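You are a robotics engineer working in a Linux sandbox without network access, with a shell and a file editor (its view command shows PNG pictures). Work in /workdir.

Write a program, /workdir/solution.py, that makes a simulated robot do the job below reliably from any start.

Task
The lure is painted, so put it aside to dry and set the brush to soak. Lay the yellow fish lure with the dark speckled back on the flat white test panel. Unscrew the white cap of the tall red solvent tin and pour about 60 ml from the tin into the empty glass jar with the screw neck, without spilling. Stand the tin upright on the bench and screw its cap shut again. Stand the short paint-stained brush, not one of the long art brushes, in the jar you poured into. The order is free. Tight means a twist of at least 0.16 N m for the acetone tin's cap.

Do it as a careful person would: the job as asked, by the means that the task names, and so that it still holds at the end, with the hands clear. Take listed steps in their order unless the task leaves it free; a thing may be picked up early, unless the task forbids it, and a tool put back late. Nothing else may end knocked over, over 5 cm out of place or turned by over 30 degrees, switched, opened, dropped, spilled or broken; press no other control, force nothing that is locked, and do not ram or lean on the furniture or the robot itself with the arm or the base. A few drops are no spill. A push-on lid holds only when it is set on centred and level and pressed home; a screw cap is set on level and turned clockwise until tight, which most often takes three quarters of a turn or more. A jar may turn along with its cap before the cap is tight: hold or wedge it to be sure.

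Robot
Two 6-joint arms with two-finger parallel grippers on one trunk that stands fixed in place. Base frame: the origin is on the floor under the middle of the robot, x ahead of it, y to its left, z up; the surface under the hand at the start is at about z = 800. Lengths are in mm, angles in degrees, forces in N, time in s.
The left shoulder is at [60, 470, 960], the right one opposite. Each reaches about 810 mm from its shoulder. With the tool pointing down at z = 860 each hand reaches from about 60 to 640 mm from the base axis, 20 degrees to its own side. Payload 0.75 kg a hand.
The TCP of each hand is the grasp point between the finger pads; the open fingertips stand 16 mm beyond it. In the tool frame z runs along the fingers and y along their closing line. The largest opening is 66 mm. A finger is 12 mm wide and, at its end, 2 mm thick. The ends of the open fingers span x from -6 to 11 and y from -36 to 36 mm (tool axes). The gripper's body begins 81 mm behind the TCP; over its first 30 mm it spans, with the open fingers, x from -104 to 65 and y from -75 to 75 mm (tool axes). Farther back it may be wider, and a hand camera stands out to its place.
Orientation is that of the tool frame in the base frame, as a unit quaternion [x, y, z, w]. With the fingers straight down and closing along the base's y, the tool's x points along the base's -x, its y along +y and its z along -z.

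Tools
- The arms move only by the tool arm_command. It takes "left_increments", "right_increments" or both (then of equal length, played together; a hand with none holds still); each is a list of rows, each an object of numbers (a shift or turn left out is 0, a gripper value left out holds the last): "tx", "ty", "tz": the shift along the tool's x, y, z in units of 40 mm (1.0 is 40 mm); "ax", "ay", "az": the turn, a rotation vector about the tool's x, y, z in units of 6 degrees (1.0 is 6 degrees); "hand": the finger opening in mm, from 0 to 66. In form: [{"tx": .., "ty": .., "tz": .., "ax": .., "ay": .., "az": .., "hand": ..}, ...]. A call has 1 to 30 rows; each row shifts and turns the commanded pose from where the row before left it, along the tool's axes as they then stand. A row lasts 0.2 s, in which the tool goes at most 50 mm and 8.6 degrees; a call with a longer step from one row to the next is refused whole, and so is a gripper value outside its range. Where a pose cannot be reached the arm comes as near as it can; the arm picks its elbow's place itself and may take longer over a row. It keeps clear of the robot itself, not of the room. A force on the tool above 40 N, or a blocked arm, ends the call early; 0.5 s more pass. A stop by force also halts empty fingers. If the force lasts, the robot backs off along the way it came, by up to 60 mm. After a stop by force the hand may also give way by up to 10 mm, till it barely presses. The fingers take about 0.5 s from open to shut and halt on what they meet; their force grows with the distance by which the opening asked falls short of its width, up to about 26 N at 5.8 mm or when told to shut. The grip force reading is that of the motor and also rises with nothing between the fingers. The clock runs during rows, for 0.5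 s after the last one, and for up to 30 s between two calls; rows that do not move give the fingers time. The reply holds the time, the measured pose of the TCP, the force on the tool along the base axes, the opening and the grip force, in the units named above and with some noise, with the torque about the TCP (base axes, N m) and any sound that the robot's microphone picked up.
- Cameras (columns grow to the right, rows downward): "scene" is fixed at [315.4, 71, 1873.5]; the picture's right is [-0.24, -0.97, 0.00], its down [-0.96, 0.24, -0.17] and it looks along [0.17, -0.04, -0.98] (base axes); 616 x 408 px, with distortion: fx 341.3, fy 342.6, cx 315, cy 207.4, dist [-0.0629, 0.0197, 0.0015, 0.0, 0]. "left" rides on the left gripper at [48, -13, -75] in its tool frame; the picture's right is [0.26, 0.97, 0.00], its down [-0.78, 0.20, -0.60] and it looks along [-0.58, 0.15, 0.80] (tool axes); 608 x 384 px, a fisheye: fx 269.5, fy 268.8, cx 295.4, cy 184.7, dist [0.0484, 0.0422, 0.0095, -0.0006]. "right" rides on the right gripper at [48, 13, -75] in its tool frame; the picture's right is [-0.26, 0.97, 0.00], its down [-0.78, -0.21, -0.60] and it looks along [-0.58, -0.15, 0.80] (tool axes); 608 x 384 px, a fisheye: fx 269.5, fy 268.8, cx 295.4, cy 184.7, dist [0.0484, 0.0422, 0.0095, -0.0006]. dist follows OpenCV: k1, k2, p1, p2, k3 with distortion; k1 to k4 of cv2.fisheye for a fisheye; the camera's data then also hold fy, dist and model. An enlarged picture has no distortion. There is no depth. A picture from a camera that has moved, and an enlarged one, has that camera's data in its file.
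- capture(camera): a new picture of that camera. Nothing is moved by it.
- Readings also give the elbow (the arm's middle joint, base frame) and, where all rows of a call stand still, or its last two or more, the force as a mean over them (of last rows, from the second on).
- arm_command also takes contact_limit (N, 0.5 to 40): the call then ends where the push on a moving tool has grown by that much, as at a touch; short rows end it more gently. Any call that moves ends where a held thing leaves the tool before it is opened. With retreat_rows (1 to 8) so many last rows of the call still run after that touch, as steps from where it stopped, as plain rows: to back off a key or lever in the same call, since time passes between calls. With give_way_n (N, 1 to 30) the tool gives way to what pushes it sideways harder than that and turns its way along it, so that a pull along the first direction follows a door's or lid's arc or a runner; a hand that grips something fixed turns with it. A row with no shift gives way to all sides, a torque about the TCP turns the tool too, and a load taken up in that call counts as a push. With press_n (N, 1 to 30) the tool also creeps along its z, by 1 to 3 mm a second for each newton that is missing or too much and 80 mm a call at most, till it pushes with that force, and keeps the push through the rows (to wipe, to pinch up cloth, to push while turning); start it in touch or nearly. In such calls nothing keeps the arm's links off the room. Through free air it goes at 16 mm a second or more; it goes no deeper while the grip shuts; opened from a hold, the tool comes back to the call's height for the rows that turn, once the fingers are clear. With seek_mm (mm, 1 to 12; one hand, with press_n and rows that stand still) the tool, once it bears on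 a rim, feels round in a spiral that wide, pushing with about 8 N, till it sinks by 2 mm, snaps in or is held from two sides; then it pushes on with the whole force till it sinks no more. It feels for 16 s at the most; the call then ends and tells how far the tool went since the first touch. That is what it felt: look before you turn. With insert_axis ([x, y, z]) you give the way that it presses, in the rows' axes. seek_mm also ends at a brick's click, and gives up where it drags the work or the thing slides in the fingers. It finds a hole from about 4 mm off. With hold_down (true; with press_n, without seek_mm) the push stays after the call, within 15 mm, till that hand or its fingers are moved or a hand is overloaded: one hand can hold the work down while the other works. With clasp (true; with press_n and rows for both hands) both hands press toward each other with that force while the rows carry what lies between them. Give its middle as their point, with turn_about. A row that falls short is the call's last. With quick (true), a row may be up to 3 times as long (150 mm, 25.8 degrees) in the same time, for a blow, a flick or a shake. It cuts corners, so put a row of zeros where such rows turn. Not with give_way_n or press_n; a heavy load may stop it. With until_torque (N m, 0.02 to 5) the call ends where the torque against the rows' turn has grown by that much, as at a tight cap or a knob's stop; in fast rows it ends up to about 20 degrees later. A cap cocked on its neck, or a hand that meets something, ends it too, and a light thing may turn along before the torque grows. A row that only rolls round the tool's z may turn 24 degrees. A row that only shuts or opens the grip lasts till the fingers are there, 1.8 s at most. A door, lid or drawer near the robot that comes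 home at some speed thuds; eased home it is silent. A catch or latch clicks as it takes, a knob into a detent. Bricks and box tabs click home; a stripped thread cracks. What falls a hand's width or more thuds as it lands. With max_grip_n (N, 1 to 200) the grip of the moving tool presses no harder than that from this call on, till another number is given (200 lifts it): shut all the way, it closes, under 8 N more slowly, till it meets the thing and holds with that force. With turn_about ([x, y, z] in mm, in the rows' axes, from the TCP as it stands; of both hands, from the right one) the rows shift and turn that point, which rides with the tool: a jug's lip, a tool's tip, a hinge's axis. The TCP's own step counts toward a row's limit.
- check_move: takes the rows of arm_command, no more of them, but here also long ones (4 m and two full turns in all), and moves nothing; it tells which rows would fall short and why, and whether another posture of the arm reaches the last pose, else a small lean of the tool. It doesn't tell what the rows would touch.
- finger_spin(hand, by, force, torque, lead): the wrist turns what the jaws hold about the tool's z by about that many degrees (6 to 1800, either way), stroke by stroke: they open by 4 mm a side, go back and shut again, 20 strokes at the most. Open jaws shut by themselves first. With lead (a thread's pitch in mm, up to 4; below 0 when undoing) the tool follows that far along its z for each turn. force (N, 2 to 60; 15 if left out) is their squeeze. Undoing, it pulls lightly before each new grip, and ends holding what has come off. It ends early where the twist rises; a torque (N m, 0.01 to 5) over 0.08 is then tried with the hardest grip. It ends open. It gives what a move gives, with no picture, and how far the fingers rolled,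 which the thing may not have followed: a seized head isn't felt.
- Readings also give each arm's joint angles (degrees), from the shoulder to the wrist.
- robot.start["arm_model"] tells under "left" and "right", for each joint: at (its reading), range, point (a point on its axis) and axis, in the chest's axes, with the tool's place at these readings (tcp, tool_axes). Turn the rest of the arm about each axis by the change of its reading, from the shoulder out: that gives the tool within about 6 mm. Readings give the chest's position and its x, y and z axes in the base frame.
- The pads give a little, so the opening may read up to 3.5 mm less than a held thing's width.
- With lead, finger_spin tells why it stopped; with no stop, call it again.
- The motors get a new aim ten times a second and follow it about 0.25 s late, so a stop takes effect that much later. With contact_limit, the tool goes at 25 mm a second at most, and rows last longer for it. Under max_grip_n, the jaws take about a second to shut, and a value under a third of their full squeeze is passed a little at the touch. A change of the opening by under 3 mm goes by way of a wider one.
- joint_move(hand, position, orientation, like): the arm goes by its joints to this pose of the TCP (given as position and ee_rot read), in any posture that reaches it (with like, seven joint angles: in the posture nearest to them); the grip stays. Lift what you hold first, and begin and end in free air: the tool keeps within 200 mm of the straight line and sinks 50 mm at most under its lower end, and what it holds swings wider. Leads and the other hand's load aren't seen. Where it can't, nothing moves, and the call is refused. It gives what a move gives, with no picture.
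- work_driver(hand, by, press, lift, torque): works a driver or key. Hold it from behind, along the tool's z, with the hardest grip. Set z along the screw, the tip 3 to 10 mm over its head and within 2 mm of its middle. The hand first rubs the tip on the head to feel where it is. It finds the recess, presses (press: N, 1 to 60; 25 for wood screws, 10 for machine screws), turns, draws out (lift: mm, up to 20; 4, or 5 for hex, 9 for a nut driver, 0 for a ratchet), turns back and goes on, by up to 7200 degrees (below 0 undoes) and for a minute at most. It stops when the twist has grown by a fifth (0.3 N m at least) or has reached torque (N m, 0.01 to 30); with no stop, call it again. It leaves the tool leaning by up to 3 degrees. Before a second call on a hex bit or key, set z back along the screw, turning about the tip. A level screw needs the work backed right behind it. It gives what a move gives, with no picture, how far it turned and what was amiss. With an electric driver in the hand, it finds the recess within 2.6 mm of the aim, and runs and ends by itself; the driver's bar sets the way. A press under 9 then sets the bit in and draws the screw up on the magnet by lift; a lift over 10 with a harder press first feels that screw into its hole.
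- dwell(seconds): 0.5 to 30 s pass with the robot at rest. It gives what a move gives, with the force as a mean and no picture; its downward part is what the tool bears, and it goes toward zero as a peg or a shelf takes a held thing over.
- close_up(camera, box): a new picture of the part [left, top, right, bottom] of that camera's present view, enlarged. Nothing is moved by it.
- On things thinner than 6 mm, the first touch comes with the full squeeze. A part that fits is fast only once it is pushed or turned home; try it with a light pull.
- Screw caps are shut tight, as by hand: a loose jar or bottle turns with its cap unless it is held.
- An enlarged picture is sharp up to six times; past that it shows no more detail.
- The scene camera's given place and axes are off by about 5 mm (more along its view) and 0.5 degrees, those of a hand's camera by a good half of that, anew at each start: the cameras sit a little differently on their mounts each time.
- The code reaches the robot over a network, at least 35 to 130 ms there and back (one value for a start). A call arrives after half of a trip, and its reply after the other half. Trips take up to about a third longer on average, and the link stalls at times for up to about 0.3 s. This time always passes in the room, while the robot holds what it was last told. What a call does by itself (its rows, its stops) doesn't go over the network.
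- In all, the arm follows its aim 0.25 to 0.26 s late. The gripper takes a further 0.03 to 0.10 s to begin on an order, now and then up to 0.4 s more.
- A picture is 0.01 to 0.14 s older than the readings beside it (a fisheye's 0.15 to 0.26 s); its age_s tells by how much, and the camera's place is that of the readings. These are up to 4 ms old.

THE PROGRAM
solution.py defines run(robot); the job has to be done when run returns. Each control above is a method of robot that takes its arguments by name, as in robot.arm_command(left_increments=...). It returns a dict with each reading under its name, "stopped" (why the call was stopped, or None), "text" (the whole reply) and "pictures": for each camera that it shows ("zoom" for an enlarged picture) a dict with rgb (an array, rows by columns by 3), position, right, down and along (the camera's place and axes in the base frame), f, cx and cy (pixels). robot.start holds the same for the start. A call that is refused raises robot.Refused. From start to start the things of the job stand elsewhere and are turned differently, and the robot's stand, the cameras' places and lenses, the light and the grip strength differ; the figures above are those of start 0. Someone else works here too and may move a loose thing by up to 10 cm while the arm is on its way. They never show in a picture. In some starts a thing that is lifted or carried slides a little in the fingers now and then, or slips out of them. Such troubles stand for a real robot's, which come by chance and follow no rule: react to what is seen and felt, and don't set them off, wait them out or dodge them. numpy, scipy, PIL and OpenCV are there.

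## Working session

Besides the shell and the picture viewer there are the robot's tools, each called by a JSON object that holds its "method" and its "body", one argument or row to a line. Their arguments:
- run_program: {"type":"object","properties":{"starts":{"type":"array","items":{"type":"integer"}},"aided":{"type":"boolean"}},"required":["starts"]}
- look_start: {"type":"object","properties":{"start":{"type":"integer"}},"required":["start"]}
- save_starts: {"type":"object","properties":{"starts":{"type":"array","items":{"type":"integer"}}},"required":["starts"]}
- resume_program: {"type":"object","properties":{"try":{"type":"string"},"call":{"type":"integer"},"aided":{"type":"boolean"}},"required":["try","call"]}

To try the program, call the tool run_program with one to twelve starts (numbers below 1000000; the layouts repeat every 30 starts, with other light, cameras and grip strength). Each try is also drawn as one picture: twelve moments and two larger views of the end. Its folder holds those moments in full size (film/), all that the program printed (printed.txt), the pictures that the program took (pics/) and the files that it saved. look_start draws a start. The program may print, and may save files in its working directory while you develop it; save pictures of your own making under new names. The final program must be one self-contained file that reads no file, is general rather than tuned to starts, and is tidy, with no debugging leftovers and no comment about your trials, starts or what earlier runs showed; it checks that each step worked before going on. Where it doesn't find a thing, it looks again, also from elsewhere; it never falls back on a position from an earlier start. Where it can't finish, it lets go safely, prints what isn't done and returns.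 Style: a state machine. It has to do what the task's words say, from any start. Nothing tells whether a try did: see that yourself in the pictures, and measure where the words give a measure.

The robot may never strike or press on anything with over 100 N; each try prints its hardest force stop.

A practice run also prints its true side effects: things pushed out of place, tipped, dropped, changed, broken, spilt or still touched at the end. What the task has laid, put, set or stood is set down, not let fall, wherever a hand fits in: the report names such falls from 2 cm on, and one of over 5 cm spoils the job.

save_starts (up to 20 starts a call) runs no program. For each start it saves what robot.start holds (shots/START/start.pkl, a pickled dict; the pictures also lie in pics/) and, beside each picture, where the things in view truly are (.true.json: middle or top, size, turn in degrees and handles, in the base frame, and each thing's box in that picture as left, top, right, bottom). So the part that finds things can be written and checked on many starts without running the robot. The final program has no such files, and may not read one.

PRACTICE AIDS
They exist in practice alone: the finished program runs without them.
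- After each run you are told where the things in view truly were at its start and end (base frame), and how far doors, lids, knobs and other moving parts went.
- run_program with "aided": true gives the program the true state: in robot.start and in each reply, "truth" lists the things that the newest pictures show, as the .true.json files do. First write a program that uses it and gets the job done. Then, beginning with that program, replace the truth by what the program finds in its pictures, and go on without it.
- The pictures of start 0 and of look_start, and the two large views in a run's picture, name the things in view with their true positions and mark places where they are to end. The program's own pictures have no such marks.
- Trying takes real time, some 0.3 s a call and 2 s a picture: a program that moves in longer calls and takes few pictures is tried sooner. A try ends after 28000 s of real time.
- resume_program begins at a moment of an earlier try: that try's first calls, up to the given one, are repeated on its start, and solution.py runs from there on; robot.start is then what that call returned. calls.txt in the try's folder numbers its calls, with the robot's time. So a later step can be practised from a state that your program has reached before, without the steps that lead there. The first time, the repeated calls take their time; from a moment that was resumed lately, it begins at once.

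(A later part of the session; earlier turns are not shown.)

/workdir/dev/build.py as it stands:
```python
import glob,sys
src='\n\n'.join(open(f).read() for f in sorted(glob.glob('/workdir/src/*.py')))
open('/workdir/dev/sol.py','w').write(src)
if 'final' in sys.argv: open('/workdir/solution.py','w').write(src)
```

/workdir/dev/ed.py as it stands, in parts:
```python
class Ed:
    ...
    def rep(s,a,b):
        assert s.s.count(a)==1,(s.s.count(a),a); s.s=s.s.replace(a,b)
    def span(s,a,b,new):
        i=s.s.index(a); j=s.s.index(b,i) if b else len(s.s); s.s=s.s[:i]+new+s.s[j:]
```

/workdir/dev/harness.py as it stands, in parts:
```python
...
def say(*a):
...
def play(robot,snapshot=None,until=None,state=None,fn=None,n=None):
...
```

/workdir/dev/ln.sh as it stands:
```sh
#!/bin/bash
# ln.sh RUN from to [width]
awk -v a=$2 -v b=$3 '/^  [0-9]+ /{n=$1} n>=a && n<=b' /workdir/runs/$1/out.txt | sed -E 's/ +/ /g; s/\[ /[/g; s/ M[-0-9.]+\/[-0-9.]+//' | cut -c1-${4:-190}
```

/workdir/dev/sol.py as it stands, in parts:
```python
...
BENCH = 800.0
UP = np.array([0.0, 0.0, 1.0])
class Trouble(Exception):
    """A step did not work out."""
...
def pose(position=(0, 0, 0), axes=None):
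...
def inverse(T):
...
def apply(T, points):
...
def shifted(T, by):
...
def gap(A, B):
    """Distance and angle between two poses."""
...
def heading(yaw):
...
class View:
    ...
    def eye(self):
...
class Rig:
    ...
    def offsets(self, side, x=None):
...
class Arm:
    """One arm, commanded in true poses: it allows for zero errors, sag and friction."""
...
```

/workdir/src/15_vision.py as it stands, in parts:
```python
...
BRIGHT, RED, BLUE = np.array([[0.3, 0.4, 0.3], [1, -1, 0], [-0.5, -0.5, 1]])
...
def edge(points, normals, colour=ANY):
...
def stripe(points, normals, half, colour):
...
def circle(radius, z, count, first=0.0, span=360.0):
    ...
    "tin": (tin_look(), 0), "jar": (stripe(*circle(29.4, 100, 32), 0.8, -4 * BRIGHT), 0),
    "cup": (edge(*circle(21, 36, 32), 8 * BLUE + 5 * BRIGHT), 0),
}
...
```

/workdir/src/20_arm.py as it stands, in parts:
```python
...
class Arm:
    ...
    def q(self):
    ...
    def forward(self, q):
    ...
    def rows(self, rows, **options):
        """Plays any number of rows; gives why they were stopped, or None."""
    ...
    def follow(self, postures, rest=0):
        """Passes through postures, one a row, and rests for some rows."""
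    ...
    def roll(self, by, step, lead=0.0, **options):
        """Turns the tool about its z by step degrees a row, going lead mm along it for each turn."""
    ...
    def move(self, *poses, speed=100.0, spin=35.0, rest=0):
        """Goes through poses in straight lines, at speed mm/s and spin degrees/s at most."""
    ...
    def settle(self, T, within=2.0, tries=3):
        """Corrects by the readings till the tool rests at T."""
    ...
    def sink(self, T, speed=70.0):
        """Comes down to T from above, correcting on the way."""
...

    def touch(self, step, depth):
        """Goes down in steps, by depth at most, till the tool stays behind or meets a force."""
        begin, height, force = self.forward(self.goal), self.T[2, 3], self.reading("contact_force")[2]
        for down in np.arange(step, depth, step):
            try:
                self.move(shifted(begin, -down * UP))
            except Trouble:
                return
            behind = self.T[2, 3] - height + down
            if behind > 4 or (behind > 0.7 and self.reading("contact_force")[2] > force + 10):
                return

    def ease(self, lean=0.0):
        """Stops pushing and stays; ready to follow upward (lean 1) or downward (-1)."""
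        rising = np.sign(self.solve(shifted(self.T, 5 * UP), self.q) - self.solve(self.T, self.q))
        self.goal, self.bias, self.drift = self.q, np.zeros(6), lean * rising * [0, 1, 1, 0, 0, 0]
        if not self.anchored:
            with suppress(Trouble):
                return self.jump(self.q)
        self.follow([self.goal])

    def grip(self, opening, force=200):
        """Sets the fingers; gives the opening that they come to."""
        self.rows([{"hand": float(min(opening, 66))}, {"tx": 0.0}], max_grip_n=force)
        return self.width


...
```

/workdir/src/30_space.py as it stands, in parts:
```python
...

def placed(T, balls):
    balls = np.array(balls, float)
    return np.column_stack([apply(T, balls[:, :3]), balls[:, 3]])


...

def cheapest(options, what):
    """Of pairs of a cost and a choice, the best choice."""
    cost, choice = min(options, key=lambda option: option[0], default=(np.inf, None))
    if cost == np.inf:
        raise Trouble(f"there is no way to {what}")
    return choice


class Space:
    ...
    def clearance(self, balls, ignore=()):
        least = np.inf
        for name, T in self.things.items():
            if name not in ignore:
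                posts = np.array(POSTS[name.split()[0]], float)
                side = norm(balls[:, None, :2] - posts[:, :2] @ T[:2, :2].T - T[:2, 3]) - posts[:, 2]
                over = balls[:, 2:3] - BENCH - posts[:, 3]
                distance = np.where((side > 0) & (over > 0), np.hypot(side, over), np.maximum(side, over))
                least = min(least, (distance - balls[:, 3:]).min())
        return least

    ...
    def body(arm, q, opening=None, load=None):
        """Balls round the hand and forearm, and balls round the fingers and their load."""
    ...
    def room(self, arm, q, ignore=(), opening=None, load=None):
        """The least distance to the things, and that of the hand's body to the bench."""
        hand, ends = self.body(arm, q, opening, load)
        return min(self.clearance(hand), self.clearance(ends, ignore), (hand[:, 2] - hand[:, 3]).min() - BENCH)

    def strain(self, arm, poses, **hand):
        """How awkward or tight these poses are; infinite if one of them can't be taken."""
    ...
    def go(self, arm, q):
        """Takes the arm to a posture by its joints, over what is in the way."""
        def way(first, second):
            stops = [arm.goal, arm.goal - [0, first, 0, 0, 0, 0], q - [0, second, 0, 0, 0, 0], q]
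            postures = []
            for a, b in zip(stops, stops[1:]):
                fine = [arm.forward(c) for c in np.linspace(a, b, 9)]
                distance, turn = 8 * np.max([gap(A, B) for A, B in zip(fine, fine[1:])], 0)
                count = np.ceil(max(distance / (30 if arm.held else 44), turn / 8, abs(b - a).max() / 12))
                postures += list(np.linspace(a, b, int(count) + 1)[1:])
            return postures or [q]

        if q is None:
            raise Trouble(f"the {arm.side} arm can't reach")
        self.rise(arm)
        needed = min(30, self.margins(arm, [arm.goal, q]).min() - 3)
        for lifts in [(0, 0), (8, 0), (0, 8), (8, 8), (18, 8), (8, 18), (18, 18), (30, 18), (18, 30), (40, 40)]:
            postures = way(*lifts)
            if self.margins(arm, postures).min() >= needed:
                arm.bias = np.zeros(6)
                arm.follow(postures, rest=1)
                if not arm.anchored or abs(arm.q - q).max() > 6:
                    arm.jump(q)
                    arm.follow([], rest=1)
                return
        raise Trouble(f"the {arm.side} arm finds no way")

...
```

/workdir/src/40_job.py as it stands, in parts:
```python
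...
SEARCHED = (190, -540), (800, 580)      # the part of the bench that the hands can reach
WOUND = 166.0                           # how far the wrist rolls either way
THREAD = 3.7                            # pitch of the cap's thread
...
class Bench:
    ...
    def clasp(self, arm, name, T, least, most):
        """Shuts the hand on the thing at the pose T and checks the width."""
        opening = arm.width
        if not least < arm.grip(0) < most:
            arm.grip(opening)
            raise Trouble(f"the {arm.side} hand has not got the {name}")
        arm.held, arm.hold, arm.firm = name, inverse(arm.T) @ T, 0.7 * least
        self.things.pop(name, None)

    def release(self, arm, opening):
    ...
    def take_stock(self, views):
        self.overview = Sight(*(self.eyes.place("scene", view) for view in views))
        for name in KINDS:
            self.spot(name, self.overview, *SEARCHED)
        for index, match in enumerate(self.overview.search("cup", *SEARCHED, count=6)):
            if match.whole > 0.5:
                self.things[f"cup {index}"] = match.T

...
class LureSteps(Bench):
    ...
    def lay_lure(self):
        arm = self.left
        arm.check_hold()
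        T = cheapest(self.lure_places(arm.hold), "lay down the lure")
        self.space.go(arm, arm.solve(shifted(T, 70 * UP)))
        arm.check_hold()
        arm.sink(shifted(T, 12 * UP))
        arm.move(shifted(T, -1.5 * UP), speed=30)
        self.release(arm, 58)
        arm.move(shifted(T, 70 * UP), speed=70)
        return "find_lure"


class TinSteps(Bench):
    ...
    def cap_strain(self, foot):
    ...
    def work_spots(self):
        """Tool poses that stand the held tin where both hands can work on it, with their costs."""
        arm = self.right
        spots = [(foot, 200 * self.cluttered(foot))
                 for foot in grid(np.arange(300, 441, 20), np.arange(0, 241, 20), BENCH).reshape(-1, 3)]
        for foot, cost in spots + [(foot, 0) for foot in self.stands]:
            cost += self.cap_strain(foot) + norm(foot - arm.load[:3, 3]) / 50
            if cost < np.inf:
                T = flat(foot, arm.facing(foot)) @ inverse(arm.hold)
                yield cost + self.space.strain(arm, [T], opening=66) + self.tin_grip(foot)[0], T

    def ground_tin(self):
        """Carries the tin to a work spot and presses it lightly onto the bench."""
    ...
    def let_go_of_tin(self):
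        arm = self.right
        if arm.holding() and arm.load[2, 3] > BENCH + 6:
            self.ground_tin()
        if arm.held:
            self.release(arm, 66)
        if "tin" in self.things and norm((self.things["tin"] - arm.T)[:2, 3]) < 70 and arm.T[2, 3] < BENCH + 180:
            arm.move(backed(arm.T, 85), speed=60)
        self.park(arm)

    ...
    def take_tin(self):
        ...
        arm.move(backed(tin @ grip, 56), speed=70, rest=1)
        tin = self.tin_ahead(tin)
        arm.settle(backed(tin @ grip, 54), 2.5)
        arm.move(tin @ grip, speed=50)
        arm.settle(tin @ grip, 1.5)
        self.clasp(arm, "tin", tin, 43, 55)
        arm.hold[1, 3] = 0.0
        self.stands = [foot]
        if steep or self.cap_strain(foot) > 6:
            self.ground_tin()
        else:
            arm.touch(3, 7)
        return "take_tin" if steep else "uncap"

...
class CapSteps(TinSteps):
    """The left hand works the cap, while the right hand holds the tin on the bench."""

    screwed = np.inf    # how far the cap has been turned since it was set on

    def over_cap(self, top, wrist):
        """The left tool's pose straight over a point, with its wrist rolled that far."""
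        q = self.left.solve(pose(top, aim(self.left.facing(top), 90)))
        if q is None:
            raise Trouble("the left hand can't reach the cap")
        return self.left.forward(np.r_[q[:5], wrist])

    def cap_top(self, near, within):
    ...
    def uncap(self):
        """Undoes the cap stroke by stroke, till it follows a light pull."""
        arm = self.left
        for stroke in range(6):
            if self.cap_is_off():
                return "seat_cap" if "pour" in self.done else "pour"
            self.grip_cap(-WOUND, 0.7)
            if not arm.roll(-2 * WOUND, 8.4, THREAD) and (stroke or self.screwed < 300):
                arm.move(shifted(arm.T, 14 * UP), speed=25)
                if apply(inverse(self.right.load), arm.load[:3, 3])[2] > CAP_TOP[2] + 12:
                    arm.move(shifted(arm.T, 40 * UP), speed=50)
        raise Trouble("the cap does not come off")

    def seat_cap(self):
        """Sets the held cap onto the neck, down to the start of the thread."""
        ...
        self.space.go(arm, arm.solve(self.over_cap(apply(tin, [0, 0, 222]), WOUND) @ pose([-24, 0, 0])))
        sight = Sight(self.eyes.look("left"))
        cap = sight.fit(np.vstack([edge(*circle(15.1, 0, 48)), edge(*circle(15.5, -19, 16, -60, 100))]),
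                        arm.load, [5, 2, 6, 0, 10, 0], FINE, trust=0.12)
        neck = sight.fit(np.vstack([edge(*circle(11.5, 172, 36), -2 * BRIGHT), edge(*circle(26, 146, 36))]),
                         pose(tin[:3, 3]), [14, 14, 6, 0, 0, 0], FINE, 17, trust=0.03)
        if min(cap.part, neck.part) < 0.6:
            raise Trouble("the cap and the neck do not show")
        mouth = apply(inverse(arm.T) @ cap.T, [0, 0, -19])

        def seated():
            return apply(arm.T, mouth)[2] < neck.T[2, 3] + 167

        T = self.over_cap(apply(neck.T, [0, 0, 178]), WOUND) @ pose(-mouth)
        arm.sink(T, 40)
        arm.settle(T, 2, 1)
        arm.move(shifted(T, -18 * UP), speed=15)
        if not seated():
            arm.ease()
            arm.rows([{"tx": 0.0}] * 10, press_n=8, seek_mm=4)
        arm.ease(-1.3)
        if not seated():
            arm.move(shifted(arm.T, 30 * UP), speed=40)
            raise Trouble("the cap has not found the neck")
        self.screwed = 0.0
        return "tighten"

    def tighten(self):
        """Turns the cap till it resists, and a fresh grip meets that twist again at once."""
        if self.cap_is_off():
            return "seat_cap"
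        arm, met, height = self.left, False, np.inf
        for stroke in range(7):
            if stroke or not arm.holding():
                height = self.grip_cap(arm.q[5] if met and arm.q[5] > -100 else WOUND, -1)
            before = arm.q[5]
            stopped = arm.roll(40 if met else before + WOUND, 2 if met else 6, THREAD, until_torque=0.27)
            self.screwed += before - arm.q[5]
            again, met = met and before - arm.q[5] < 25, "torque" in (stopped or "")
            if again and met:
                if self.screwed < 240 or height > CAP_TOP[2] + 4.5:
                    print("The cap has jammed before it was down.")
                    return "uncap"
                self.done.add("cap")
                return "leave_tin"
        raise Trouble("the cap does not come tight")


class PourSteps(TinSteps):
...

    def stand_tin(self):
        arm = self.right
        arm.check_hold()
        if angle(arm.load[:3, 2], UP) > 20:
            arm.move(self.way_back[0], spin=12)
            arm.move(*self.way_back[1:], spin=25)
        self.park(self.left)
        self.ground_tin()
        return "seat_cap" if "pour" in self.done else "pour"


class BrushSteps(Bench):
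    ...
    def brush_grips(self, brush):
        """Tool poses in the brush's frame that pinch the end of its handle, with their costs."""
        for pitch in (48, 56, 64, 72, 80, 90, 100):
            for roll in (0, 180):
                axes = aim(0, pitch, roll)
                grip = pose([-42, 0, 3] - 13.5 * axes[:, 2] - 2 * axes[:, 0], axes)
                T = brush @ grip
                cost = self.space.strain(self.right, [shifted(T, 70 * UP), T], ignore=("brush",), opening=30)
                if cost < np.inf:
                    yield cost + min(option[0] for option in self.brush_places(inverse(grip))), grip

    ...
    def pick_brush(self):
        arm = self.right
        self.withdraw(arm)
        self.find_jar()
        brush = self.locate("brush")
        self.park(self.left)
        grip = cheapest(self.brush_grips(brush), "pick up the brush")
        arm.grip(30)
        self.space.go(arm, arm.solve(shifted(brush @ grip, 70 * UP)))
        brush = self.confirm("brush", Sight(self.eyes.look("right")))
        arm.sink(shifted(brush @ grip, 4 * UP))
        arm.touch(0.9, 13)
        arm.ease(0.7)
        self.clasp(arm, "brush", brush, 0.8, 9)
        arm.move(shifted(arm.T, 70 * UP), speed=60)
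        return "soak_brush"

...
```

```bash
cd /workdir/dev && cp -r ../src ../old/src_026 && python3 - <<'E'
from ed import Ed
with Ed('src/15_vision.py') as e:
    e.rep('''(edge(*circle(21, 36, 32), 8 * BLUE + 5 * BRIGHT), 0)''','''(stripe(*circle(20.7, 42, 32), 1.2, 12 * BLUE), 0)''')
with Ed('src/20_arm.py') as e:
    e.rep('''    def touch(self, step, depth):
        """Goes down in steps, by depth at most, till the tool stays behind or meets a force."""''','''    def touch(self, step, depth, lag=4.0):
        """Goes down in steps, by depth at most, till the tool stays behind by lag or meets a force."""''')
    e.rep("if behind > 4 or","if behind > lag or")
    e.rep('''    def ease(self''','''    def stir(self, point, radius):
        """Circles the tool round a point by the wrist alone, which leaves its push as it is."""
        steps = np.eye(6)[3:5]
        levers = [(self.forward(self.goal + step) - self.forward(self.goal))[:2, 3] for step in steps]
        ring = point - self.T[:3, 3] + radius * heading(np.arange(0, 400, 36))
        self.follow(self.goal + np.vstack([ring, ring.mean(0)])[:, :2] @ np.linalg.inv(levers) @ steps)

    def ease(self''')
    e.rep('''    def grip(self, opening, force=200):
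        """Sets the fingers; gives the opening that they come to."""
        self.rows([{"hand": float(min(opening, 66))}, {"tx": 0.0}], max_grip_n=force)
        return self.width
''','''    def grip(self, opening):
        """Sets the fingers; gives why they were stopped, or None."""
        return self.rows([{"hand": float(min(opening, 66))}, {"tx": 0.0}], max_grip_n=200)
''')
with Ed('src/30_space.py') as e:
    e.rep('''

def placed(''','''STAND = 188, 840    # the robot keeps its arms beyond this x or above this z


def placed(''')
    e.rep('''def cheapest(''','''def outside(side, over):
    """The distance from a block, given those beside and over it."""
    return np.where((side > 0) & (over > 0), np.hypot(side, over), np.maximum(side, over))


def cheapest(''')
    e.rep('''                over = balls[:, 2:3] - BENCH - posts[:, 3]
                distance = np.where((side > 0) & (over > 0), np.hypot(side, over), np.maximum(side, over))
                least = min(least, (distance - balls[:, 3:]).min())
''','''                least = min(least, (outside(side, balls[:, 2:3] - BENCH - posts[:, 3]) - balls[:, 3:]).min())
''')
    e.rep('''        """The least distance to the things, and that of the hand's body to the bench."""
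        hand, ends = self.body(arm, q, opening, load)
        return min(self.clearance(hand), self.clearance(ends, ignore), (hand[:, 2] - hand[:, 3]).min() - BENCH)
''','''        """The least distance to the things and to the robot's stand, and that of the hand's body to the bench."""
        hand, ends = self.body(arm, q, opening, load)
        read = np.vstack(self.body(arm, q - arm.rig.offsets(arm.side), opening, (None, None)))
        return min(self.clearance(hand), self.clearance(ends, ignore), (hand[:, 2] - hand[:, 3]).min() - BENCH,
                   (outside(read[:, 0] - STAND[0], read[:, 2] - STAND[1]) - read[:, 3]).min())
''')
    e.rep("if not arm.anchored or abs(arm.q - q).max() > 6:","if not arm.anchored or abs(arm.q - q).max() > 6 or gap(arm.T, arm.forward(q))[0] > 5:")
with Ed('src/40_job.py') as e:
    e.rep('''WOUND = 166.0 ''','''SAFE = 290.0                            # from this x on, a thing is well away from the bench's edge
WOUND = 166.0 ''')
    e.rep("if not least < arm.grip(0) < most:","if arm.grip(0) or not least < arm.width < most:")
    e.rep("if match.whole > 0.5:\n                self.things[f","if match.whole > 0.3:\n                self.things[f")
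    e.rep('''        self.release(arm, 58)
        arm.move(shifted(T, 70 * UP), speed=70)
        return "find_lure"
''','''        if arm.T[2, 3] < T[2, 3] + 5:
            self.release(arm, 58)
        else:
            print("Something is in the way of the lure's ends.")
            for x in (-95, 95):
                self.things[f"cup {len(self.things) + 10}"] = arm.load @ pose([x, 0, 0])
        arm.move(shifted(T, 70 * UP), speed=70)
        return "lay_lure" if arm.held else "find_lure"
''')
    e.rep("if steep or self.cap_strain(foot) > 6:","if steep or foot[0] < SAFE or self.cap_strain(foot) > 6:")
    e.rep("[(foot, 0) for foot in self.stands]","[(foot, max(0, SAFE - foot[0])) for foot in self.stands]")
    e.rep('''        self.ground_tin()
        return "seat_cap" if''','''        self.ground_tin()
        self.release(arm, 58)
        self.clasp(arm, "tin", self.things["tin"], 43, 55)
        arm.touch(3, 7)
        return "seat_cap" if''')
    e.rep('''    def stand_tin(self):
''','''    def stand_tin(self):
        """Stands the tin on the bench, and lets it right itself there before holding it again."""
''')
    e.rep('''    screwed = np.inf    # how far the cap has been turned since it was set on
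''','''    screwed = 540.0     # how far the cap is turned down from the start of the thread
    seat = 0.0          # the tool's height when the cap in its grip is at the start of the thread
''')
    e.rep('''            if not arm.roll(-2 * WOUND, 8.4, THREAD) and (stroke or self.screwed < 300):
''','''            self.seat = arm.T[2, 3] + THREAD * self.screwed / 360
            stopped = arm.roll(-2 * WOUND, 8.4, THREAD)
            self.screwed = max(0.0, self.screwed - arm.q[5] - WOUND)
            if not stopped and not self.screwed:
''')
    e.span('''        mouth = apply(inverse(arm.T) @ cap.T''','''    def tighten(''','''        mouth = apply(inverse(arm.T) @ cap.T, [0, 0, -19])
        T = self.over_cap(apply(neck.T, [0, 0, 172]), WOUND) @ pose(-mouth)
        T[2, 3] = self.seat + 16
        arm.sink(T, 40)
        arm.settle(T, 2, 1)
        for radius in (1.3, 2.5, 1.0, 3.7, 2.0):
            arm.touch(1.5, arm.T[2, 3] - self.seat + 6, lag=2.2)
            if arm.T[2, 3] < self.seat + 3.5:
                arm.ease(-1.3)
                return "tighten"
            arm.stir(T[:3, 3], radius)
            arm.ease(-1)
        arm.move(shifted(arm.T, 30 * UP), speed=40)
        raise Trouble("the cap has not found the neck")

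''')
    e.rep('''ignore=("brush",), opening=30)''','''ignore=("brush",), opening=22)''')
    e.rep('''        arm.grip(30)
''','''        arm.grip(22)
''')
    e.rep('''        arm.sink(shifted(brush @ grip, 4 * UP))
''','''        inward = 2.5 * brush[0, 1] * brush[:3, 1] * ((brush @ grip)[0, 3] < SAFE - 30)
        arm.sink(shifted(brush @ grip, inward + 4 * UP))
''')
    e.rep('''        self.clasp(arm, "brush", brush, 0.8, 9)
        arm.move(shifted(arm.T, 70 * UP), speed=60)
''','''        self.clasp(arm, "brush", shifted(brush, inward), 0.8, 9)
        lift = [shifted(arm.T, [share * max(0, SAFE - brush[0, 3]), 0, z]) for share, z in ((0, 14), (1, 25), (1, 70))]
        clear = self.space.strain(arm, lift[1:]) < np.inf
        arm.move(*(lift if clear else [shifted(arm.T, 70 * UP)]), speed=60)
''')
E
cat ed.py; cd ..; sed -n '/def seat_cap/,/def tighten/p' src/40_job.py | tail -22
cat > dev/x4.py <<'E'
import sys; sys.path.insert(0,'/workdir/dev')
from harness import *
def fn(job):
    job.screwed=0.0
    job.seat=SEAT
    job.stand_tin()
    oc=CapSteps.over_cap
    for off in [(0,0),(0,0),(2,0),(-2,0),(0,2),(0,-2),(3,2),(-3,2),(4,0)]:
        CapSteps.over_cap=lambda s,t,w: oc(s,t,w)@pose([*off,0])
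        say('STATE seat_cap',off)
        try:
            job.seat_cap(); job.left.move(shifted(job.left.T,30*UP),speed=40)
        except Trouble as e: say('TROUBLE',e)
E
python3 dev/build.py; cat > solution.py <<'E'
import sys; sys.path.insert(0,'/workdir/dev')
from harness import play
import x4
x4.SEAT=980.3
def run(robot): play(robot,'026_start14/s138_stand_tin',fn=x4.fn)
E
```

```text
class Ed:
    def __init__(s,f): s.f='/workdir/'+f; s.s=open(s.f).read()
    def __enter__(s): return s
    def __exit__(s,t,*a):
        if t is None: open(s.f,'w').write(s.s)
    def rep(s,a,b):
        assert s.s.count(a)==1,(s.s.count(a),a); s.s=s.s.replace(a,b)
    def span(s,a,b,new):
        i=s.s.index(a); j=s.s.index(b,i) if b else len(s.s); s.s=s.s[:i]+new+s.s[j:]
        cap = sight.fit(np.vstack([edge(*circle(15.1, 0, 48)), edge(*circle(15.5, -19, 16, -60, 100))]),
                        arm.load, [5, 2, 6, 0, 10, 0], FINE, trust=0.12)
        neck = sight.fit(np.vstack([edge(*circle(11.5, 172, 36), -2 * BRIGHT), edge(*circle(26, 146, 36))]),
                         pose(tin[:3, 3]), [14, 14, 6, 0, 0, 0], FINE, 17, trust=0.03)
        if min(cap.part, neck.part) < 0.6:
            raise Trouble("the cap and the neck do not show")
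        mouth = apply(inverse(arm.T) @ cap.T, [0, 0, -19])
        T = self.over_cap(apply(neck.T, [0, 0, 172]), WOUND) @ pose(-mouth)
        T[2, 3] = self.seat + 16
        arm.sink(T, 40)
        arm.settle(T, 2, 1)
        for radius in (1.3, 2.5, 1.0, 3.7, 2.0):
            arm.touch(1.5, arm.T[2, 3] - self.seat + 6, lag=2.2)
            if arm.T[2, 3] < self.seat + 3.5:
                arm.ease(-1.3)
                return "tighten"
            arm.stir(T[:3, 3], radius)
            arm.ease(-1)
        arm.move(shifted(arm.T, 30 * UP), speed=40)
        raise Trouble("the cap has not found the neck")

    def tighten(self):
```

{"method": "resume_program", "body": {
  "try": "026_start14",
  "call": 138,
  "aided": true
}}

```text
start 14: the program ran to its end; ended at 531 s after 227 calls; force stops 0; side effects: acetone is still touched; acetone/cap is still touched; picture: runs/029_start14/film.png
truly, at the start (base frame, mm): yellow zander lure middle [449.0, 224.0, 810.0], turned -176.0 degrees; white test panel middle [463.0, 327.0, 802.0], turned 98.0 degrees; acetone tin middle [251.0, 127.0, 886.0], turned -89.0 degrees; waste paint jar middle [376.0, -147.0, 850.0], turned 7.0 degrees; painting bench top top [695.0, 350.0, 800.0], turned -90.0 degrees; stained paint brush middle [303.0, -41.0, 803.0], turned -44.0 degrees; acetone tin's cap middle [251.0, 127.0, 965.0], turned -89.0 degrees; china pot of red paint middle [540.0, 10.0, 815.0], turned -90.0 degrees; plastic mixing cup middle [535.0, 115.0, 821.0], turned -90.0 degrees; plastic mixing cup middle [600.0, 90.0, 821.0], turned -90.0 degrees
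truly, at the end (base frame, mm): yellow zander lure middle [461.0, 337.0, 814.0], turned 98.0 degrees; white test panel middle [463.0, 327.0, 802.0], turned 98.0 degrees; acetone tin middle [386.0, 161.0, 886.0], turned -101.0 degrees; waste paint jar middle [376.0, -147.0, 850.0], turned 7.0 degrees; painting bench top top [695.0, 350.0, 800.0], turned -90.0 degrees; stained paint brush middle [303.0, -41.0, 803.0], turned -44.0 degrees; acetone tin's cap middle [386.0, 156.0, 1004.0], turned -135.0 degrees; plastic mixing cup middle [535.0, 115.0, 821.0], turned -90.0 degrees; plastic mixing cup middle [580.0, 170.0, 821.0], turned -90.0 degrees; china pot of red paint middle [540.0, 10.0, 815.0], turned -90.0 degrees; plastic mixing cup middle [600.0, 90.0, 821.0], turned -90.0 degrees; clean stirring stick middle [625.0, -30.0, 801.0], turned -94.0 degrees; clean stirring stick middle [641.0, -32.0, 801.0], turned -91.0 degrees; clean stirring stick middle [657.0, -34.0, 801.0], turned -88.0 degrees; clean stirring stick middle [673.0, -36.0, 801.0], turned -85.0 degrees; airbrush stand middle [640.0, -170.0, 867.0], turned -90.0 degrees
```

```bash
cd /workdir && cat > dev/t15.py <<'E'
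"""t15.py RUN..: true cap offsets through seat_cap (n nudge, P end of touch, S stir, R first roll)"""
import sys,glob,re,numpy as np
for pat in sys.argv[1:]:
  for d in sorted(glob.glob('/workdir/runs/%s_start*'%pat)):
    s=open(d+'/out.txt').read(); T={}; on=False; o=[]
    for l in s.split('\n'):
        for m in re.finditer(r' (tin|cap)\[([-\d,]+)\]',l): T[m[1]]=np.array(m[2].split(','),int)
        if l.startswith('STATE'):
            on='seat_cap' in l or (on and 'tighten' in l)
            if 'seat_cap' in l and o: o.append('\n   '+(l[15:] if '(' in l else ''))
        if on and l.startswith('TROUBLE'): o.append('FAIL')
        if on and re.match(r'  \d+ \d+ ',l):
            w=l.split()[2]; c,t=T['cap'],T['tin']
            tag='n' if w.endswith('nudge') else 'P' if w.endswith('touch/move') else 'S' if w.endswith('stir') else 'R' if w=='tighten/roll' else None
            if tag:
                if o and o[-1][0]==tag: o.pop()
                o.append('%s(%d,%d,%d t%d)'%(tag,c[0]-t[0],c[1]-t[1],c[2]-900,c[4])+('T%d'%t[4] if t[4] else ''))
            if tag=='R': on=False
    print(d[14:],' '.join(o))
E
python3 dev/t15.py 029; dev/ln.sh 029_start14 142 185 170 | sed 's/q\[[^]]*\]//'
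```

```text
029_start14 n(0,0,88 t0) P(0,1,81 t0) S(0,1,81 t0) P(-1,0,74 t0) 
   (0, 0) n(-1,-1,83 t1) P(0,0,70 t0) 
   (2, 0) n(0,-2,84 t0) P(1,-1,82 t1) S(0,1,80 t0) P(0,-1,70 t0) 
   (-2, 0) n(-2,3,84 t0) P(-1,3,81 t1) S(-3,6,81 t0) P(-3,6,81 t1) S(-2,4,81 t2) P(-3,3,81 t2) S(-3,3,81 t2) P(-3,3,81 t2) S(-3,2,81 t3) P(-3,2,81 t3) S(-3,3,81 t3) FAIL 
   (0, 2) n(-4,-1,82 t1) P(-3,0,81 t1) S(-2,0,81 t1)T1 P(-2,-1,81 t1) S(-2,0,81 t1) P(-2,-1,81 t1) S(-2,-1,81 t2) P(-2,0,81 t2) S(-2,-1,81 t3) P(-1,0,81 t4) S(-2,-1,81 t3) FAIL 
   (0, -2) n(1,1,82 t0) P(2,1,82 t0) S(2,1,81 t0) P(1,1,81 t1) S(0,0,75 t0) P(0,-1,70 t0) 
   (3, 2) n(-1,-3,82 t0) P(-1,-3,82 t0) S(-1,-2,82 t0) P(-2,-2,81 t0) S(-1,-3,81 t2) P(-1,-3,81 t2) S(-2,-3,81 t2)T1 P(-2,-3,81 t2) S(-2,-4,81 t4) P(-1,-4,81 t4) S(-2,-5,81 t4) FAIL 
   (-3, 2) n(-5,1,83 t6) P(-5,1,83 t6) S(-4,1,83 t5) P(-3,1,82 t5) S(-5,1,82 t4) P(-4,0,82 t3) S(-5,0,82 t3) P(-4,0,81 t2) S(-5,0,81 t3) P(-5,0,81 t3) S(-5,0,81 t4) FAIL 
   (4, 0) n(2,-4,82 t0) P(2,-4,81 t0) S(2,-5,81 t1) P(3,-4,81 t3) S(2,-5,81 t5) P(2,-5,81 t4) S(2,-6,81 t5) P(2,-5,81 t4) S(1,-6,80 t8) P(2,-5,80 t8) S(1,-5,80 t10) FAIL
 142 253 ground_tin/carry r p[381.1 167.9 899.7] e4.3  w46.4 F21/6 tin[382,156,900,-100,1]e[6,-5,-2] cap[236,558,1099,27,0]e[12,0,-1] 
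 143 254 ground_tin/nudge r p[383.4 168. 892.3] e1.5  w46.4 F20/6 tin[385,157,893,-101,1]e[6,-4,-1] cap[236,558,1099,28,0]e[12,0,-1] 
 144 255 touch/move r p[384.3 168. 890.7] e2.0  w46.4 F18/6 tin[386,156,891,-101,1]e[6,-5,-2] 
 145 255 touch/move r p[384.3 167.6 886.2] e0.6  w46.4 F19/6 tin[386,156,887,-101,1]e[6,-4,-1] 
 146 256 touch/move r p[384.5 167.8 886.3] e3.4  w46.4 F21/7 
 147 257 touch/move r p[384.8 168.7 886.2] e6.4  w46.4 F21/10 tin[386,157,886,-101,1]e[6,-5,-2] 
 148 258 release/ease r p[385.1 168.7 886.2] e0.8  w46.4 F5/-5 tin[386,157,887,-101,1]e[6,-5,-1] 
 149 259 stand_tin/release/grip r p[385.2 168.6 887.3] e1.2  w58.3 F11/-4 tin[385,158,886,-101,0]e[4,-3,-3] 
 150 260 stand_tin/clasp/grip r p[385. 168.7 887.5] e1.2  w46.4 F9/1 tin[386,158,886,-102,0] 
 151 261 touch/move r p[383.6 169.9 887.4] e4.2  w46.4 F21/8 tin[385,159,886,-101,0]e[6,-5,0] 
 152 262 touch/move r p[383.9 170.5 887.6] e7.4  w46.4 F21/8 
STATE seat_cap (0, 0)
 153 268 seat_cap/go l p[364. 184.5 1021.5] e1.9  w29.9 F15/-4 tin[386,160,886,-101,0]e[7,-5,0] cap[372,185,1013,-127,0]e[8,0,1] 
 154 look <module>/fn/seat_cap left marks 45
 fit <module>/fn/seat_cap 0.72 0.96 [363.2 185.2 1021. ] d [-0.5 -0.5 -0.8 0. 0.7 -0. ]
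 fit <module>/fn/seat_cap 0.67 0.96 [377.5 160.9 794.6] d [-1.9 -3.7 -5.4 0. 0. 0. ]
 155 270 sink/move l p[376. 159.8 1005.1] e2.4  w29.9 F16/-3 cap[384,160,996,-127,1]e[8,-1,0] 
 156 271 sink/nudge l p[376.5 159. 994.1] e3.0  w29.9 F7/6 cap[384,159,985,-128,1]e[8,-1,0] 
 157 272 settle/nudge l p[378.2 159.9 996.8] e0.7  w29.9 F11/-1 cap[386,160,988,-127,0]e[8,-1,1] 
 158 273 touch/move l p[377.1 161.1 993.4] e2.6  w29.9 F18/4 cap[385,161,984,-127,0]e[8,-1,0] 
 159 274 touch/move l p[377.2 161.1 992.6] e2.2  w29.9 F4/-1 
 160 275 touch/move l p[377.5 161. 991.4] e1.8  w29.9 F12/4 cap[385,161,983,-127,0]e[8,-1,1] 
 161 276 touch/move l p[377.3 161.3 991. ] e2.2  w29.9 F4/2 cap[385,161,982,-127,0]e[8,-1,1] 
 162 276 touch/move l p[378.1 161.1 990.2] e2.1  w29.9 F14/11 cap[386,161,981,-127,0]e[8,-1,0] 
 163 280 seat_cap/stir l p[378.5 160.7 989.8] e2.6  w29.9 F3/2 
 164 280 seat_cap/ease l p[377.5 161.2 987.7] e2.0  w29.9 F3/1 tin[386,161,886,-101,0]e[7,-5,0] cap[385,161,979,-127,0]e[8,-1,1] 
 165 281 touch/move l p[377.5 161.3 986.8] e1.5  w29.9 F8/6 cap[385,161,978,-127,0]e[8,-1,1] 
 166 282 touch/move l p[377.6 160.8 985.8] e1.0  w29.9 F7/6 cap[385,161,977,-127,0]e[8,-1,1] 
 167 283 touch/move l p[377.4 161. 984.6] e1.0  w29.9 F7/6 cap[385,161,976,-127,0]e[8,-1,1] 
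 168 284 touch/move l p[377.6 160.9 983.7] e0.8  w29.9 F7/6 cap[385,161,975,-127,0]e[7,-1,1] 
 169 284 touch/move l p[377.8 160.8 982.5] e0.8  w29.9 F6/6 cap[385,161,974,-127,0]e[7,-1,1] 
 170 285 seat_cap/ease l p[377. 161.4 979.4] e3.2  w29.9 F9/5 tin[385,161,886,-101,0]e[7,-5,0] cap[384,161,971,-127,0]e[7,-1,1] 
 171 287 fn/move l p[375.8 162. 1010. ] e1.4  w29.2 F8/-8 tin[385,162,886,-101,0]e[7,-4,0] cap[383,162,999,-138,1]e[7,-1,-1] 
STATE seat_cap (0, 0)
 172 288 rise/move l p[373.6 162.4 1030.4] e2.3  w29.2 F8/-8 cap[381,163,1020,-138,1]e[8,0,-1] 
 173 289 seat_cap/go l p[362.3 185.1 1022.4] e1.7  w29.2 F18/4 cap[370,186,1012,-138,1]e[8,0,-1] 
 174 look <module>/fn/seat_cap left marks 41
 fit <module>/fn/seat_cap 0.65 0.94 [362. 186.2 1020.6] d [-0.7 0. -2.1 -0. -0.3 -0. ]
 fit <module>/fn/seat_cap 0.64 0.96 [377.1 162.4 799.9] d [-1.8 -5.2 -0.2 0. 0. 0. ]
 175 291 sink/move l p[375.7 160.2 1005.2] e2.1  w29.2 F15/-4 cap[383,161,995,-138,1]e[8,0,-1] 
 176 292 sink/nudge l p[375.9 159.7 995.4] e2.3  w29.2 F6/6 cap[383,160,985,-138,1]e[7,0,-1] 
 177 293 settle/nudge l p[376.7 160.6 994. ] e3.2  w29.2 F13/-4 cap[384,161,983,-138,1]e[7,0,-1] 
 178 294 touch/move l p[376.7 160.8 992.2] e3.4  w29.2 F10/9 cap[384,161,981,-137,1]e[8,-1,-2] 
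 179 295 touch/move l p[377. 161.1 989.8] e4.3  w29.2 F7/6 cap[384,162,979,-137,1]e[7,0,-1] 
 180 296 touch/move l p[376.8 161.2 988.3] e4.3  w29.2 F7/6 cap[384,162,978,-137,1]e[7,0,-1] 
 181 297 touch/move l p[377.1 161.4 987.1] e4.0  w29.2 F8/6 cap[384,162,976,-137,1]e[7,0,-1] 
 182 298 touch/move l p[376.8 161.4 985.8] e3.9  w29.2 F8/6 cap[384,162,975,-137,1]e[7,0,-1] 
 183 298 touch/move l p[376.7 161.6 985. ] e3.2  w29.2 F8/7 cap[384,162,974,-137,1]e[7,0,-1] 
 184 299 touch/move l p[376.7 161.6 983.3] e3.4  w29.2 F7/6 cap[384,162,973,-137,1]e[7,0,-1] 
 185 300 touch/move l p[377.2 161.4 982.3] e2.9  w29.2 F6/6 cap[385,162,972,-137,1]e[8,0,-1] 
```

```bash
cd /workdir/dev && python3 - <<'E'
from ed import Ed
with Ed('src/40_job.py') as e:
    e.rep("(1.3, 2.5, 1.0, 3.7, 2.0)","(3, 4.5, 6, 7.5, 9, 10)")
with Ed('dev/x4.py') as e:
    e.rep("[(0,0),(0,0),(2,0),(-2,0),(0,2),(0,-2),(3,2),(-3,2),(4,0)]","[(-2,0),(0,2),(3,2),(-3,2),(4,0),(0,-3)]")
    e.rep("def fn(job):\n","""def stir(self, point, radius):
    steps = np.eye(6)[3:5]
    levers = [(self.forward(self.goal + step) - self.forward(self.goal))[:2, 3] for step in steps]
    ring = point - self.T[:3, 3] + radius * heading(np.arange(0, 400, 36))
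    Q=self.goal + np.vstack([ring, ring.mean(0)])[:, :2] @ np.linalg.inv(levers) @ steps
    o=[self.T[:3,3]-point]
    for part in (Q[:3],Q[3:6],Q[6:9],Q[9:12],Q[12:]):
        self.follow(part); o.append(self.T[:3,3]-point)
    say('RING',radius,*o)
Arm.stir=stir
def fn(job):
""")
E
python3 build.py
```

```text
(no output)
```

{"method": "resume_program", "body": {
  "try": "026_start14",
  "call": 138,
  "aided": true
}}

```text
start 14: the program ran to its end; ended at 498 s after 241 calls; force stops 0; side effects: acetone is still touched; acetone/cap is still touched; picture: runs/030_start14/film.png
truly, at the start (base frame, mm): yellow zander lure middle [449.0, 224.0, 810.0], turned -176.0 degrees; white test panel middle [463.0, 327.0, 802.0], turned 98.0 degrees; acetone tin middle [251.0, 127.0, 886.0], turned -89.0 degrees; waste paint jar middle [376.0, -147.0, 850.0], turned 7.0 degrees; painting bench top top [695.0, 350.0, 800.0], turned -90.0 degrees; stained paint brush middle [303.0, -41.0, 803.0], turned -44.0 degrees; acetone tin's cap middle [251.0, 127.0, 965.0], turned -89.0 degrees; china pot of red paint middle [540.0, 10.0, 815.0], turned -90.0 degrees; plastic mixing cup middle [535.0, 115.0, 821.0], turned -90.0 degrees; plastic mixing cup middle [600.0, 90.0, 821.0], turned -90.0 degrees
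truly, at the end (base frame, mm): yellow zander lure middle [461.0, 337.0, 814.0], turned 98.0 degrees; white test panel middle [463.0, 327.0, 802.0], turned 98.0 degrees; acetone tin middle [384.0, 160.0, 888.0], turned -102.0 degrees; waste paint jar middle [376.0, -147.0, 850.0], turned 7.0 degrees; painting bench top top [695.0, 350.0, 800.0], turned -90.0 degrees; stained paint brush middle [303.0, -41.0, 803.0], turned -44.0 degrees; acetone tin's cap middle [386.0, 159.0, 999.0], turned -137.0 degrees; plastic mixing cup middle [535.0, 115.0, 821.0], turned -90.0 degrees; plastic mixing cup middle [580.0, 170.0, 821.0], turned -90.0 degrees; china pot of red paint middle [540.0, 10.0, 815.0], turned -90.0 degrees; plastic mixing cup middle [600.0, 90.0, 821.0], turned -90.0 degrees; clean stirring stick middle [625.0, -30.0, 801.0], turned -94.0 degrees; clean stirring stick middle [641.0, -32.0, 801.0], turned -91.0 degrees; clean stirring stick middle [657.0, -34.0, 801.0], turned -88.0 degrees; clean stirring stick middle [673.0, -36.0, 801.0], turned -85.0 degrees; airbrush stand middle [640.0, -170.0, 867.0], turned -90.0 degrees
```

```bash
cd /workdir; python3 dev/t15.py 030; grep -e RING -e STATE runs/030_start14/out.txt | sed -E 's/ +/ /g; s/\[ /[/g'
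```

```text
030_start14 n(-1,0,83 t1) P(-1,1,81 t1) S(0,2,80 t1) P(0,1,70 t0) 
   (0, 2) n(-2,-2,83 t1) P(-3,-2,81 t1) S(-1,0,81 t1) P(-2,-1,81 t1) S(-2,-1,81 t1) P(-2,-1,81 t2) S(-2,-1,81 t3) P(-2,-2,81 t3)T1 S(-1,0,77 t3) P(-1,-1,71 t1)T1 
   (3, 2) n(-4,-5,82 t1)T1 P(-4,-5,82 t1)T1 S(-2,-3,81 t1) P(-2,-3,81 t1) S(-2,-4,81 t2) P(-2,-5,81 t2) S(-3,-5,81 t3) P(-2,-5,81 t3) S(-3,-4,81 t5)T1 P(-2,-5,81 t5) S(-1,-2,76 t8) P(0,-1,72 t8) 
   (-3, 2) n(-6,0,83 t8) P(-5,-1,83 t8) S(-3,3,83 t7) P(-3,2,83 t6)T1 S(-4,2,82 t5) P(-3,1,82 t5) S(-5,0,81 t2) P(-5,-1,81 t2) S(-5,1,81 t3)T1 P(-5,0,81 t4)T1 S(-5,1,81 t5)T1 P(-5,0,81 t5)T1 S(-3,2,81 t7)T2 FAIL 
   (4, 0) n(2,-1,84 t1)T1 P(2,0,82 t1)T1 S(2,-1,82 t1)T1 P(2,-2,82 t1)T1 S(1,-2,80 t5) P(2,-3,79 t10) S(2,-1,75 t15)T1 P(2,-2,73 t14)T1 
   (0, -3) n(2,-1,85 t16)T1 P(3,-1,74 t15)T1
STATE seat_cap (-2, 0)
RING 3 [-0.6 0.9 -4. ] [0.4 0.9 -3.9] [-1.3 1.5 -3.8] [1.5 -0.4 -3.7] [1.4 0.9 -4.7] [0.5 1. -5.4]
STATE seat_cap (0, 2)
RING 3 [-0.4 -0.4 -4. ] [-0.9 0.3 -4. ] [-0.8 1.3 -3.9] [1.3 -0.4 -3.9] [1.3 -0.2 -3.9] [-0. 0.6 -4.1]
RING 4.5 [0.3 0.3 -4.3] [-0.2 0.5 -4.4] [-2.1 1.8 -3.7] [0.9 -0.4 -4.2] [0.5 -0. -4.3] [-0.3 0.3 -4.5]
RING 6 [0. -0. -4.6] [-1.4 1.3 -4.6] [-3.2 2.4 -3.9] [2. -2.6 -4.6] [0.7 -0.8 -4.7] [-0.3 -0.2 -4.7]
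RING 7.5 [0.2 -0.9 -4.6] [-2. 1. -4.9] [-4.3 2.6 -4.4] [1.4 -2.6 -4.7] [1.1 -0.2 -4.9] [-0.2 1.2 -8.8]
STATE seat_cap (3, 2)
RING 3 [-1.4 -0.9 -2. ] [-0.5 0.3 -2.2] [-1.2 1.1 -2.3] [1.2 0.1 -2.2] [1.3 0.4 -2.3] [0.8 1.3 -2.5]
RING 4.5 [0.9 0.9 -2.6] [-0.3 1.7 -2.5] [-1.1 1.9 -2.4] [1.2 -1.5 -2.5] [0. -0.1 -2.5] [0.1 0.1 -2.8]
RING 6 [0.1 -0.3 -2.9] [-0.7 0.2 -3.2] [-2.8 1.9 -2.3] [1.5 -2. -2.9] [-0. -1.2 -3.2] [-0.4 -0.4 -3.3]
RING 7.5 [-0.2 -0.8 -3.4] [-1.7 0.5 -3.6] [-3.9 2.3 -2.6] [1.7 -3.7 -3. ] [0.2 -1.1 -3.7] [-0.7 0. -3.9]
RING 9 [0.2 -0.9 -3.7] [-1.6 1.5 -3.8] [-4.5 4.1 -2.5] [2.3 -3.1 -2.9] [2.6 1.7 -4. ] [-0.8 3.1 -8. ]
STATE seat_cap (-3, 2)
RING 3 [-1.1 -1.9 -1.3] [-0.9 -0.8 -1.6] [-1.4 1.2 -1.4] [1.1 0.1 -1.7] [0.6 0.9 -1.7] [0.5 1.3 -1.8]
RING 4.5 [0.9 0.1 -2. ] [-0.3 0.7 -1.9] [-1.4 1.4 -2. ] [1.4 -0.3 -2.2] [0. 0.1 -1.8] [-0.3 0.7 -2. ]
RING 6 [0.1 -0.1 -2.2] [-1.2 0.7 -2.3] [-4.5 2.4 -2.7] [0.8 -2.7 -3. ] [-0.9 -1. -2.9] [-1.8 -0.5 -3.2]
RING 7.5 [-1. -1.7 -3.5] [-2.5 0.5 -3.3] [-5. 2.2 -3.4] [1.5 -4.1 -3.2] [-0.1 -0.4 -3.6] [-0.6 -0.6 -3.6]
RING 9 [0.1 -1.7 -4.1] [-3.1 0.9 -4.1] [-6.5 2.5 -3.5] [2.4 -5.3 -4.1] [-0.3 -1.1 -4.1] [-1. -0.9 -4.5]
RING 10 [-0.3 -2.3 -4.6] [-2.6 1.6 -4.9] [-7.1 3.5 -4.2] [1.7 -4.5 -4.8] [1.4 -0.2 -4.5] [0.3 0.3 -5.1]
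STATE seat_cap (4, 0)
RING 3 [-0.3 1. -3.6] [0.4 1.2 -3.3] [-0.5 1.8 -3.8] [1.7 -1. -3.5] [1.7 -1. -3.2] [0.5 0.5 -3.3]
RING 4.5 [0.3 -0.8 -4.6] [-1.1 0.1 -4.7] [-3.6 1.3 -5.1] [0.7 -2.3 -5.3] [-0.7 -1.4 -5.7] [-1.6 -0.9 -6.1]
RING 6 [-0.9 -1.7 -7.8] [-3.2 1.2 -10.3] [-5.8 1.6 -11. ] [-0.4 -2. -11.7] [-0.2 0.6 -12.1] [-1. 0.9 -12.4]
STATE seat_cap (0, -3)
```

```bash
cd /workdir/dev && python3 - <<'E'
from ed import Ed
with Ed('src/40_job.py') as e:
    e.rep("(3, 4.5, 6, 7.5, 9, 10)","(3.5, 5, 6.5, 8, 9, 0)")
    e.rep('''            arm.stir(T[:3, 3], radius)
            arm.ease(-1)
''','''            if radius:
                arm.stir(T[:3, 3], radius)
                arm.ease(-1)
''')
E
python3 build.py final; cd ..
```

```text
(no output)
```

{"method": "run_program", "body": {
  "starts": [52]
}}

```text
start 52: the program ran to its end; ended at 371 s after 233 calls; force stops 0; side effects: none; picture: runs/031_start52/film.png
truly, at the start (base frame, mm): yellow zander lure middle [322.0, 209.0, 810.0], turned 33.0 degrees; white test panel middle [548.0, 255.0, 802.0], turned 177.0 degrees; acetone tin middle [457.0, 122.0, 886.0], turned 65.0 degrees; waste paint jar middle [447.0, -101.0, 850.0], turned -35.0 degrees; painting bench top top [695.0, 250.0, 800.0], turned -90.0 degrees; stained paint brush middle [243.0, -322.0, 803.0], turned 91.0 degrees; acetone tin's cap middle [457.0, 122.0, 965.0], turned 65.0 degrees; plastic mixing cup middle [535.0, 15.0, 821.0], turned -90.0 degrees; china pot of red paint middle [540.0, -90.0, 815.0], turned -90.0 degrees; plastic mixing cup middle [580.0, 70.0, 821.0], turned -90.0 degrees; plastic mixing cup middle [600.0, -10.0, 821.0], turned -90.0 degrees
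truly, at the end (base frame, mm): yellow zander lure middle [557.0, 255.0, 814.0], turned -2.0 degrees; white test panel middle [548.0, 257.0, 802.0], turned 177.0 degrees; acetone tin middle [363.0, 126.0, 886.0], turned 83.0 degrees; waste paint jar middle [447.0, -101.0, 850.0], turned -35.0 degrees; painting bench top top [695.0, 250.0, 800.0], turned -90.0 degrees; stained paint brush middle [446.0, -96.0, 863.0], turned -165.0 degrees
The jar holds about 65 ml.
```

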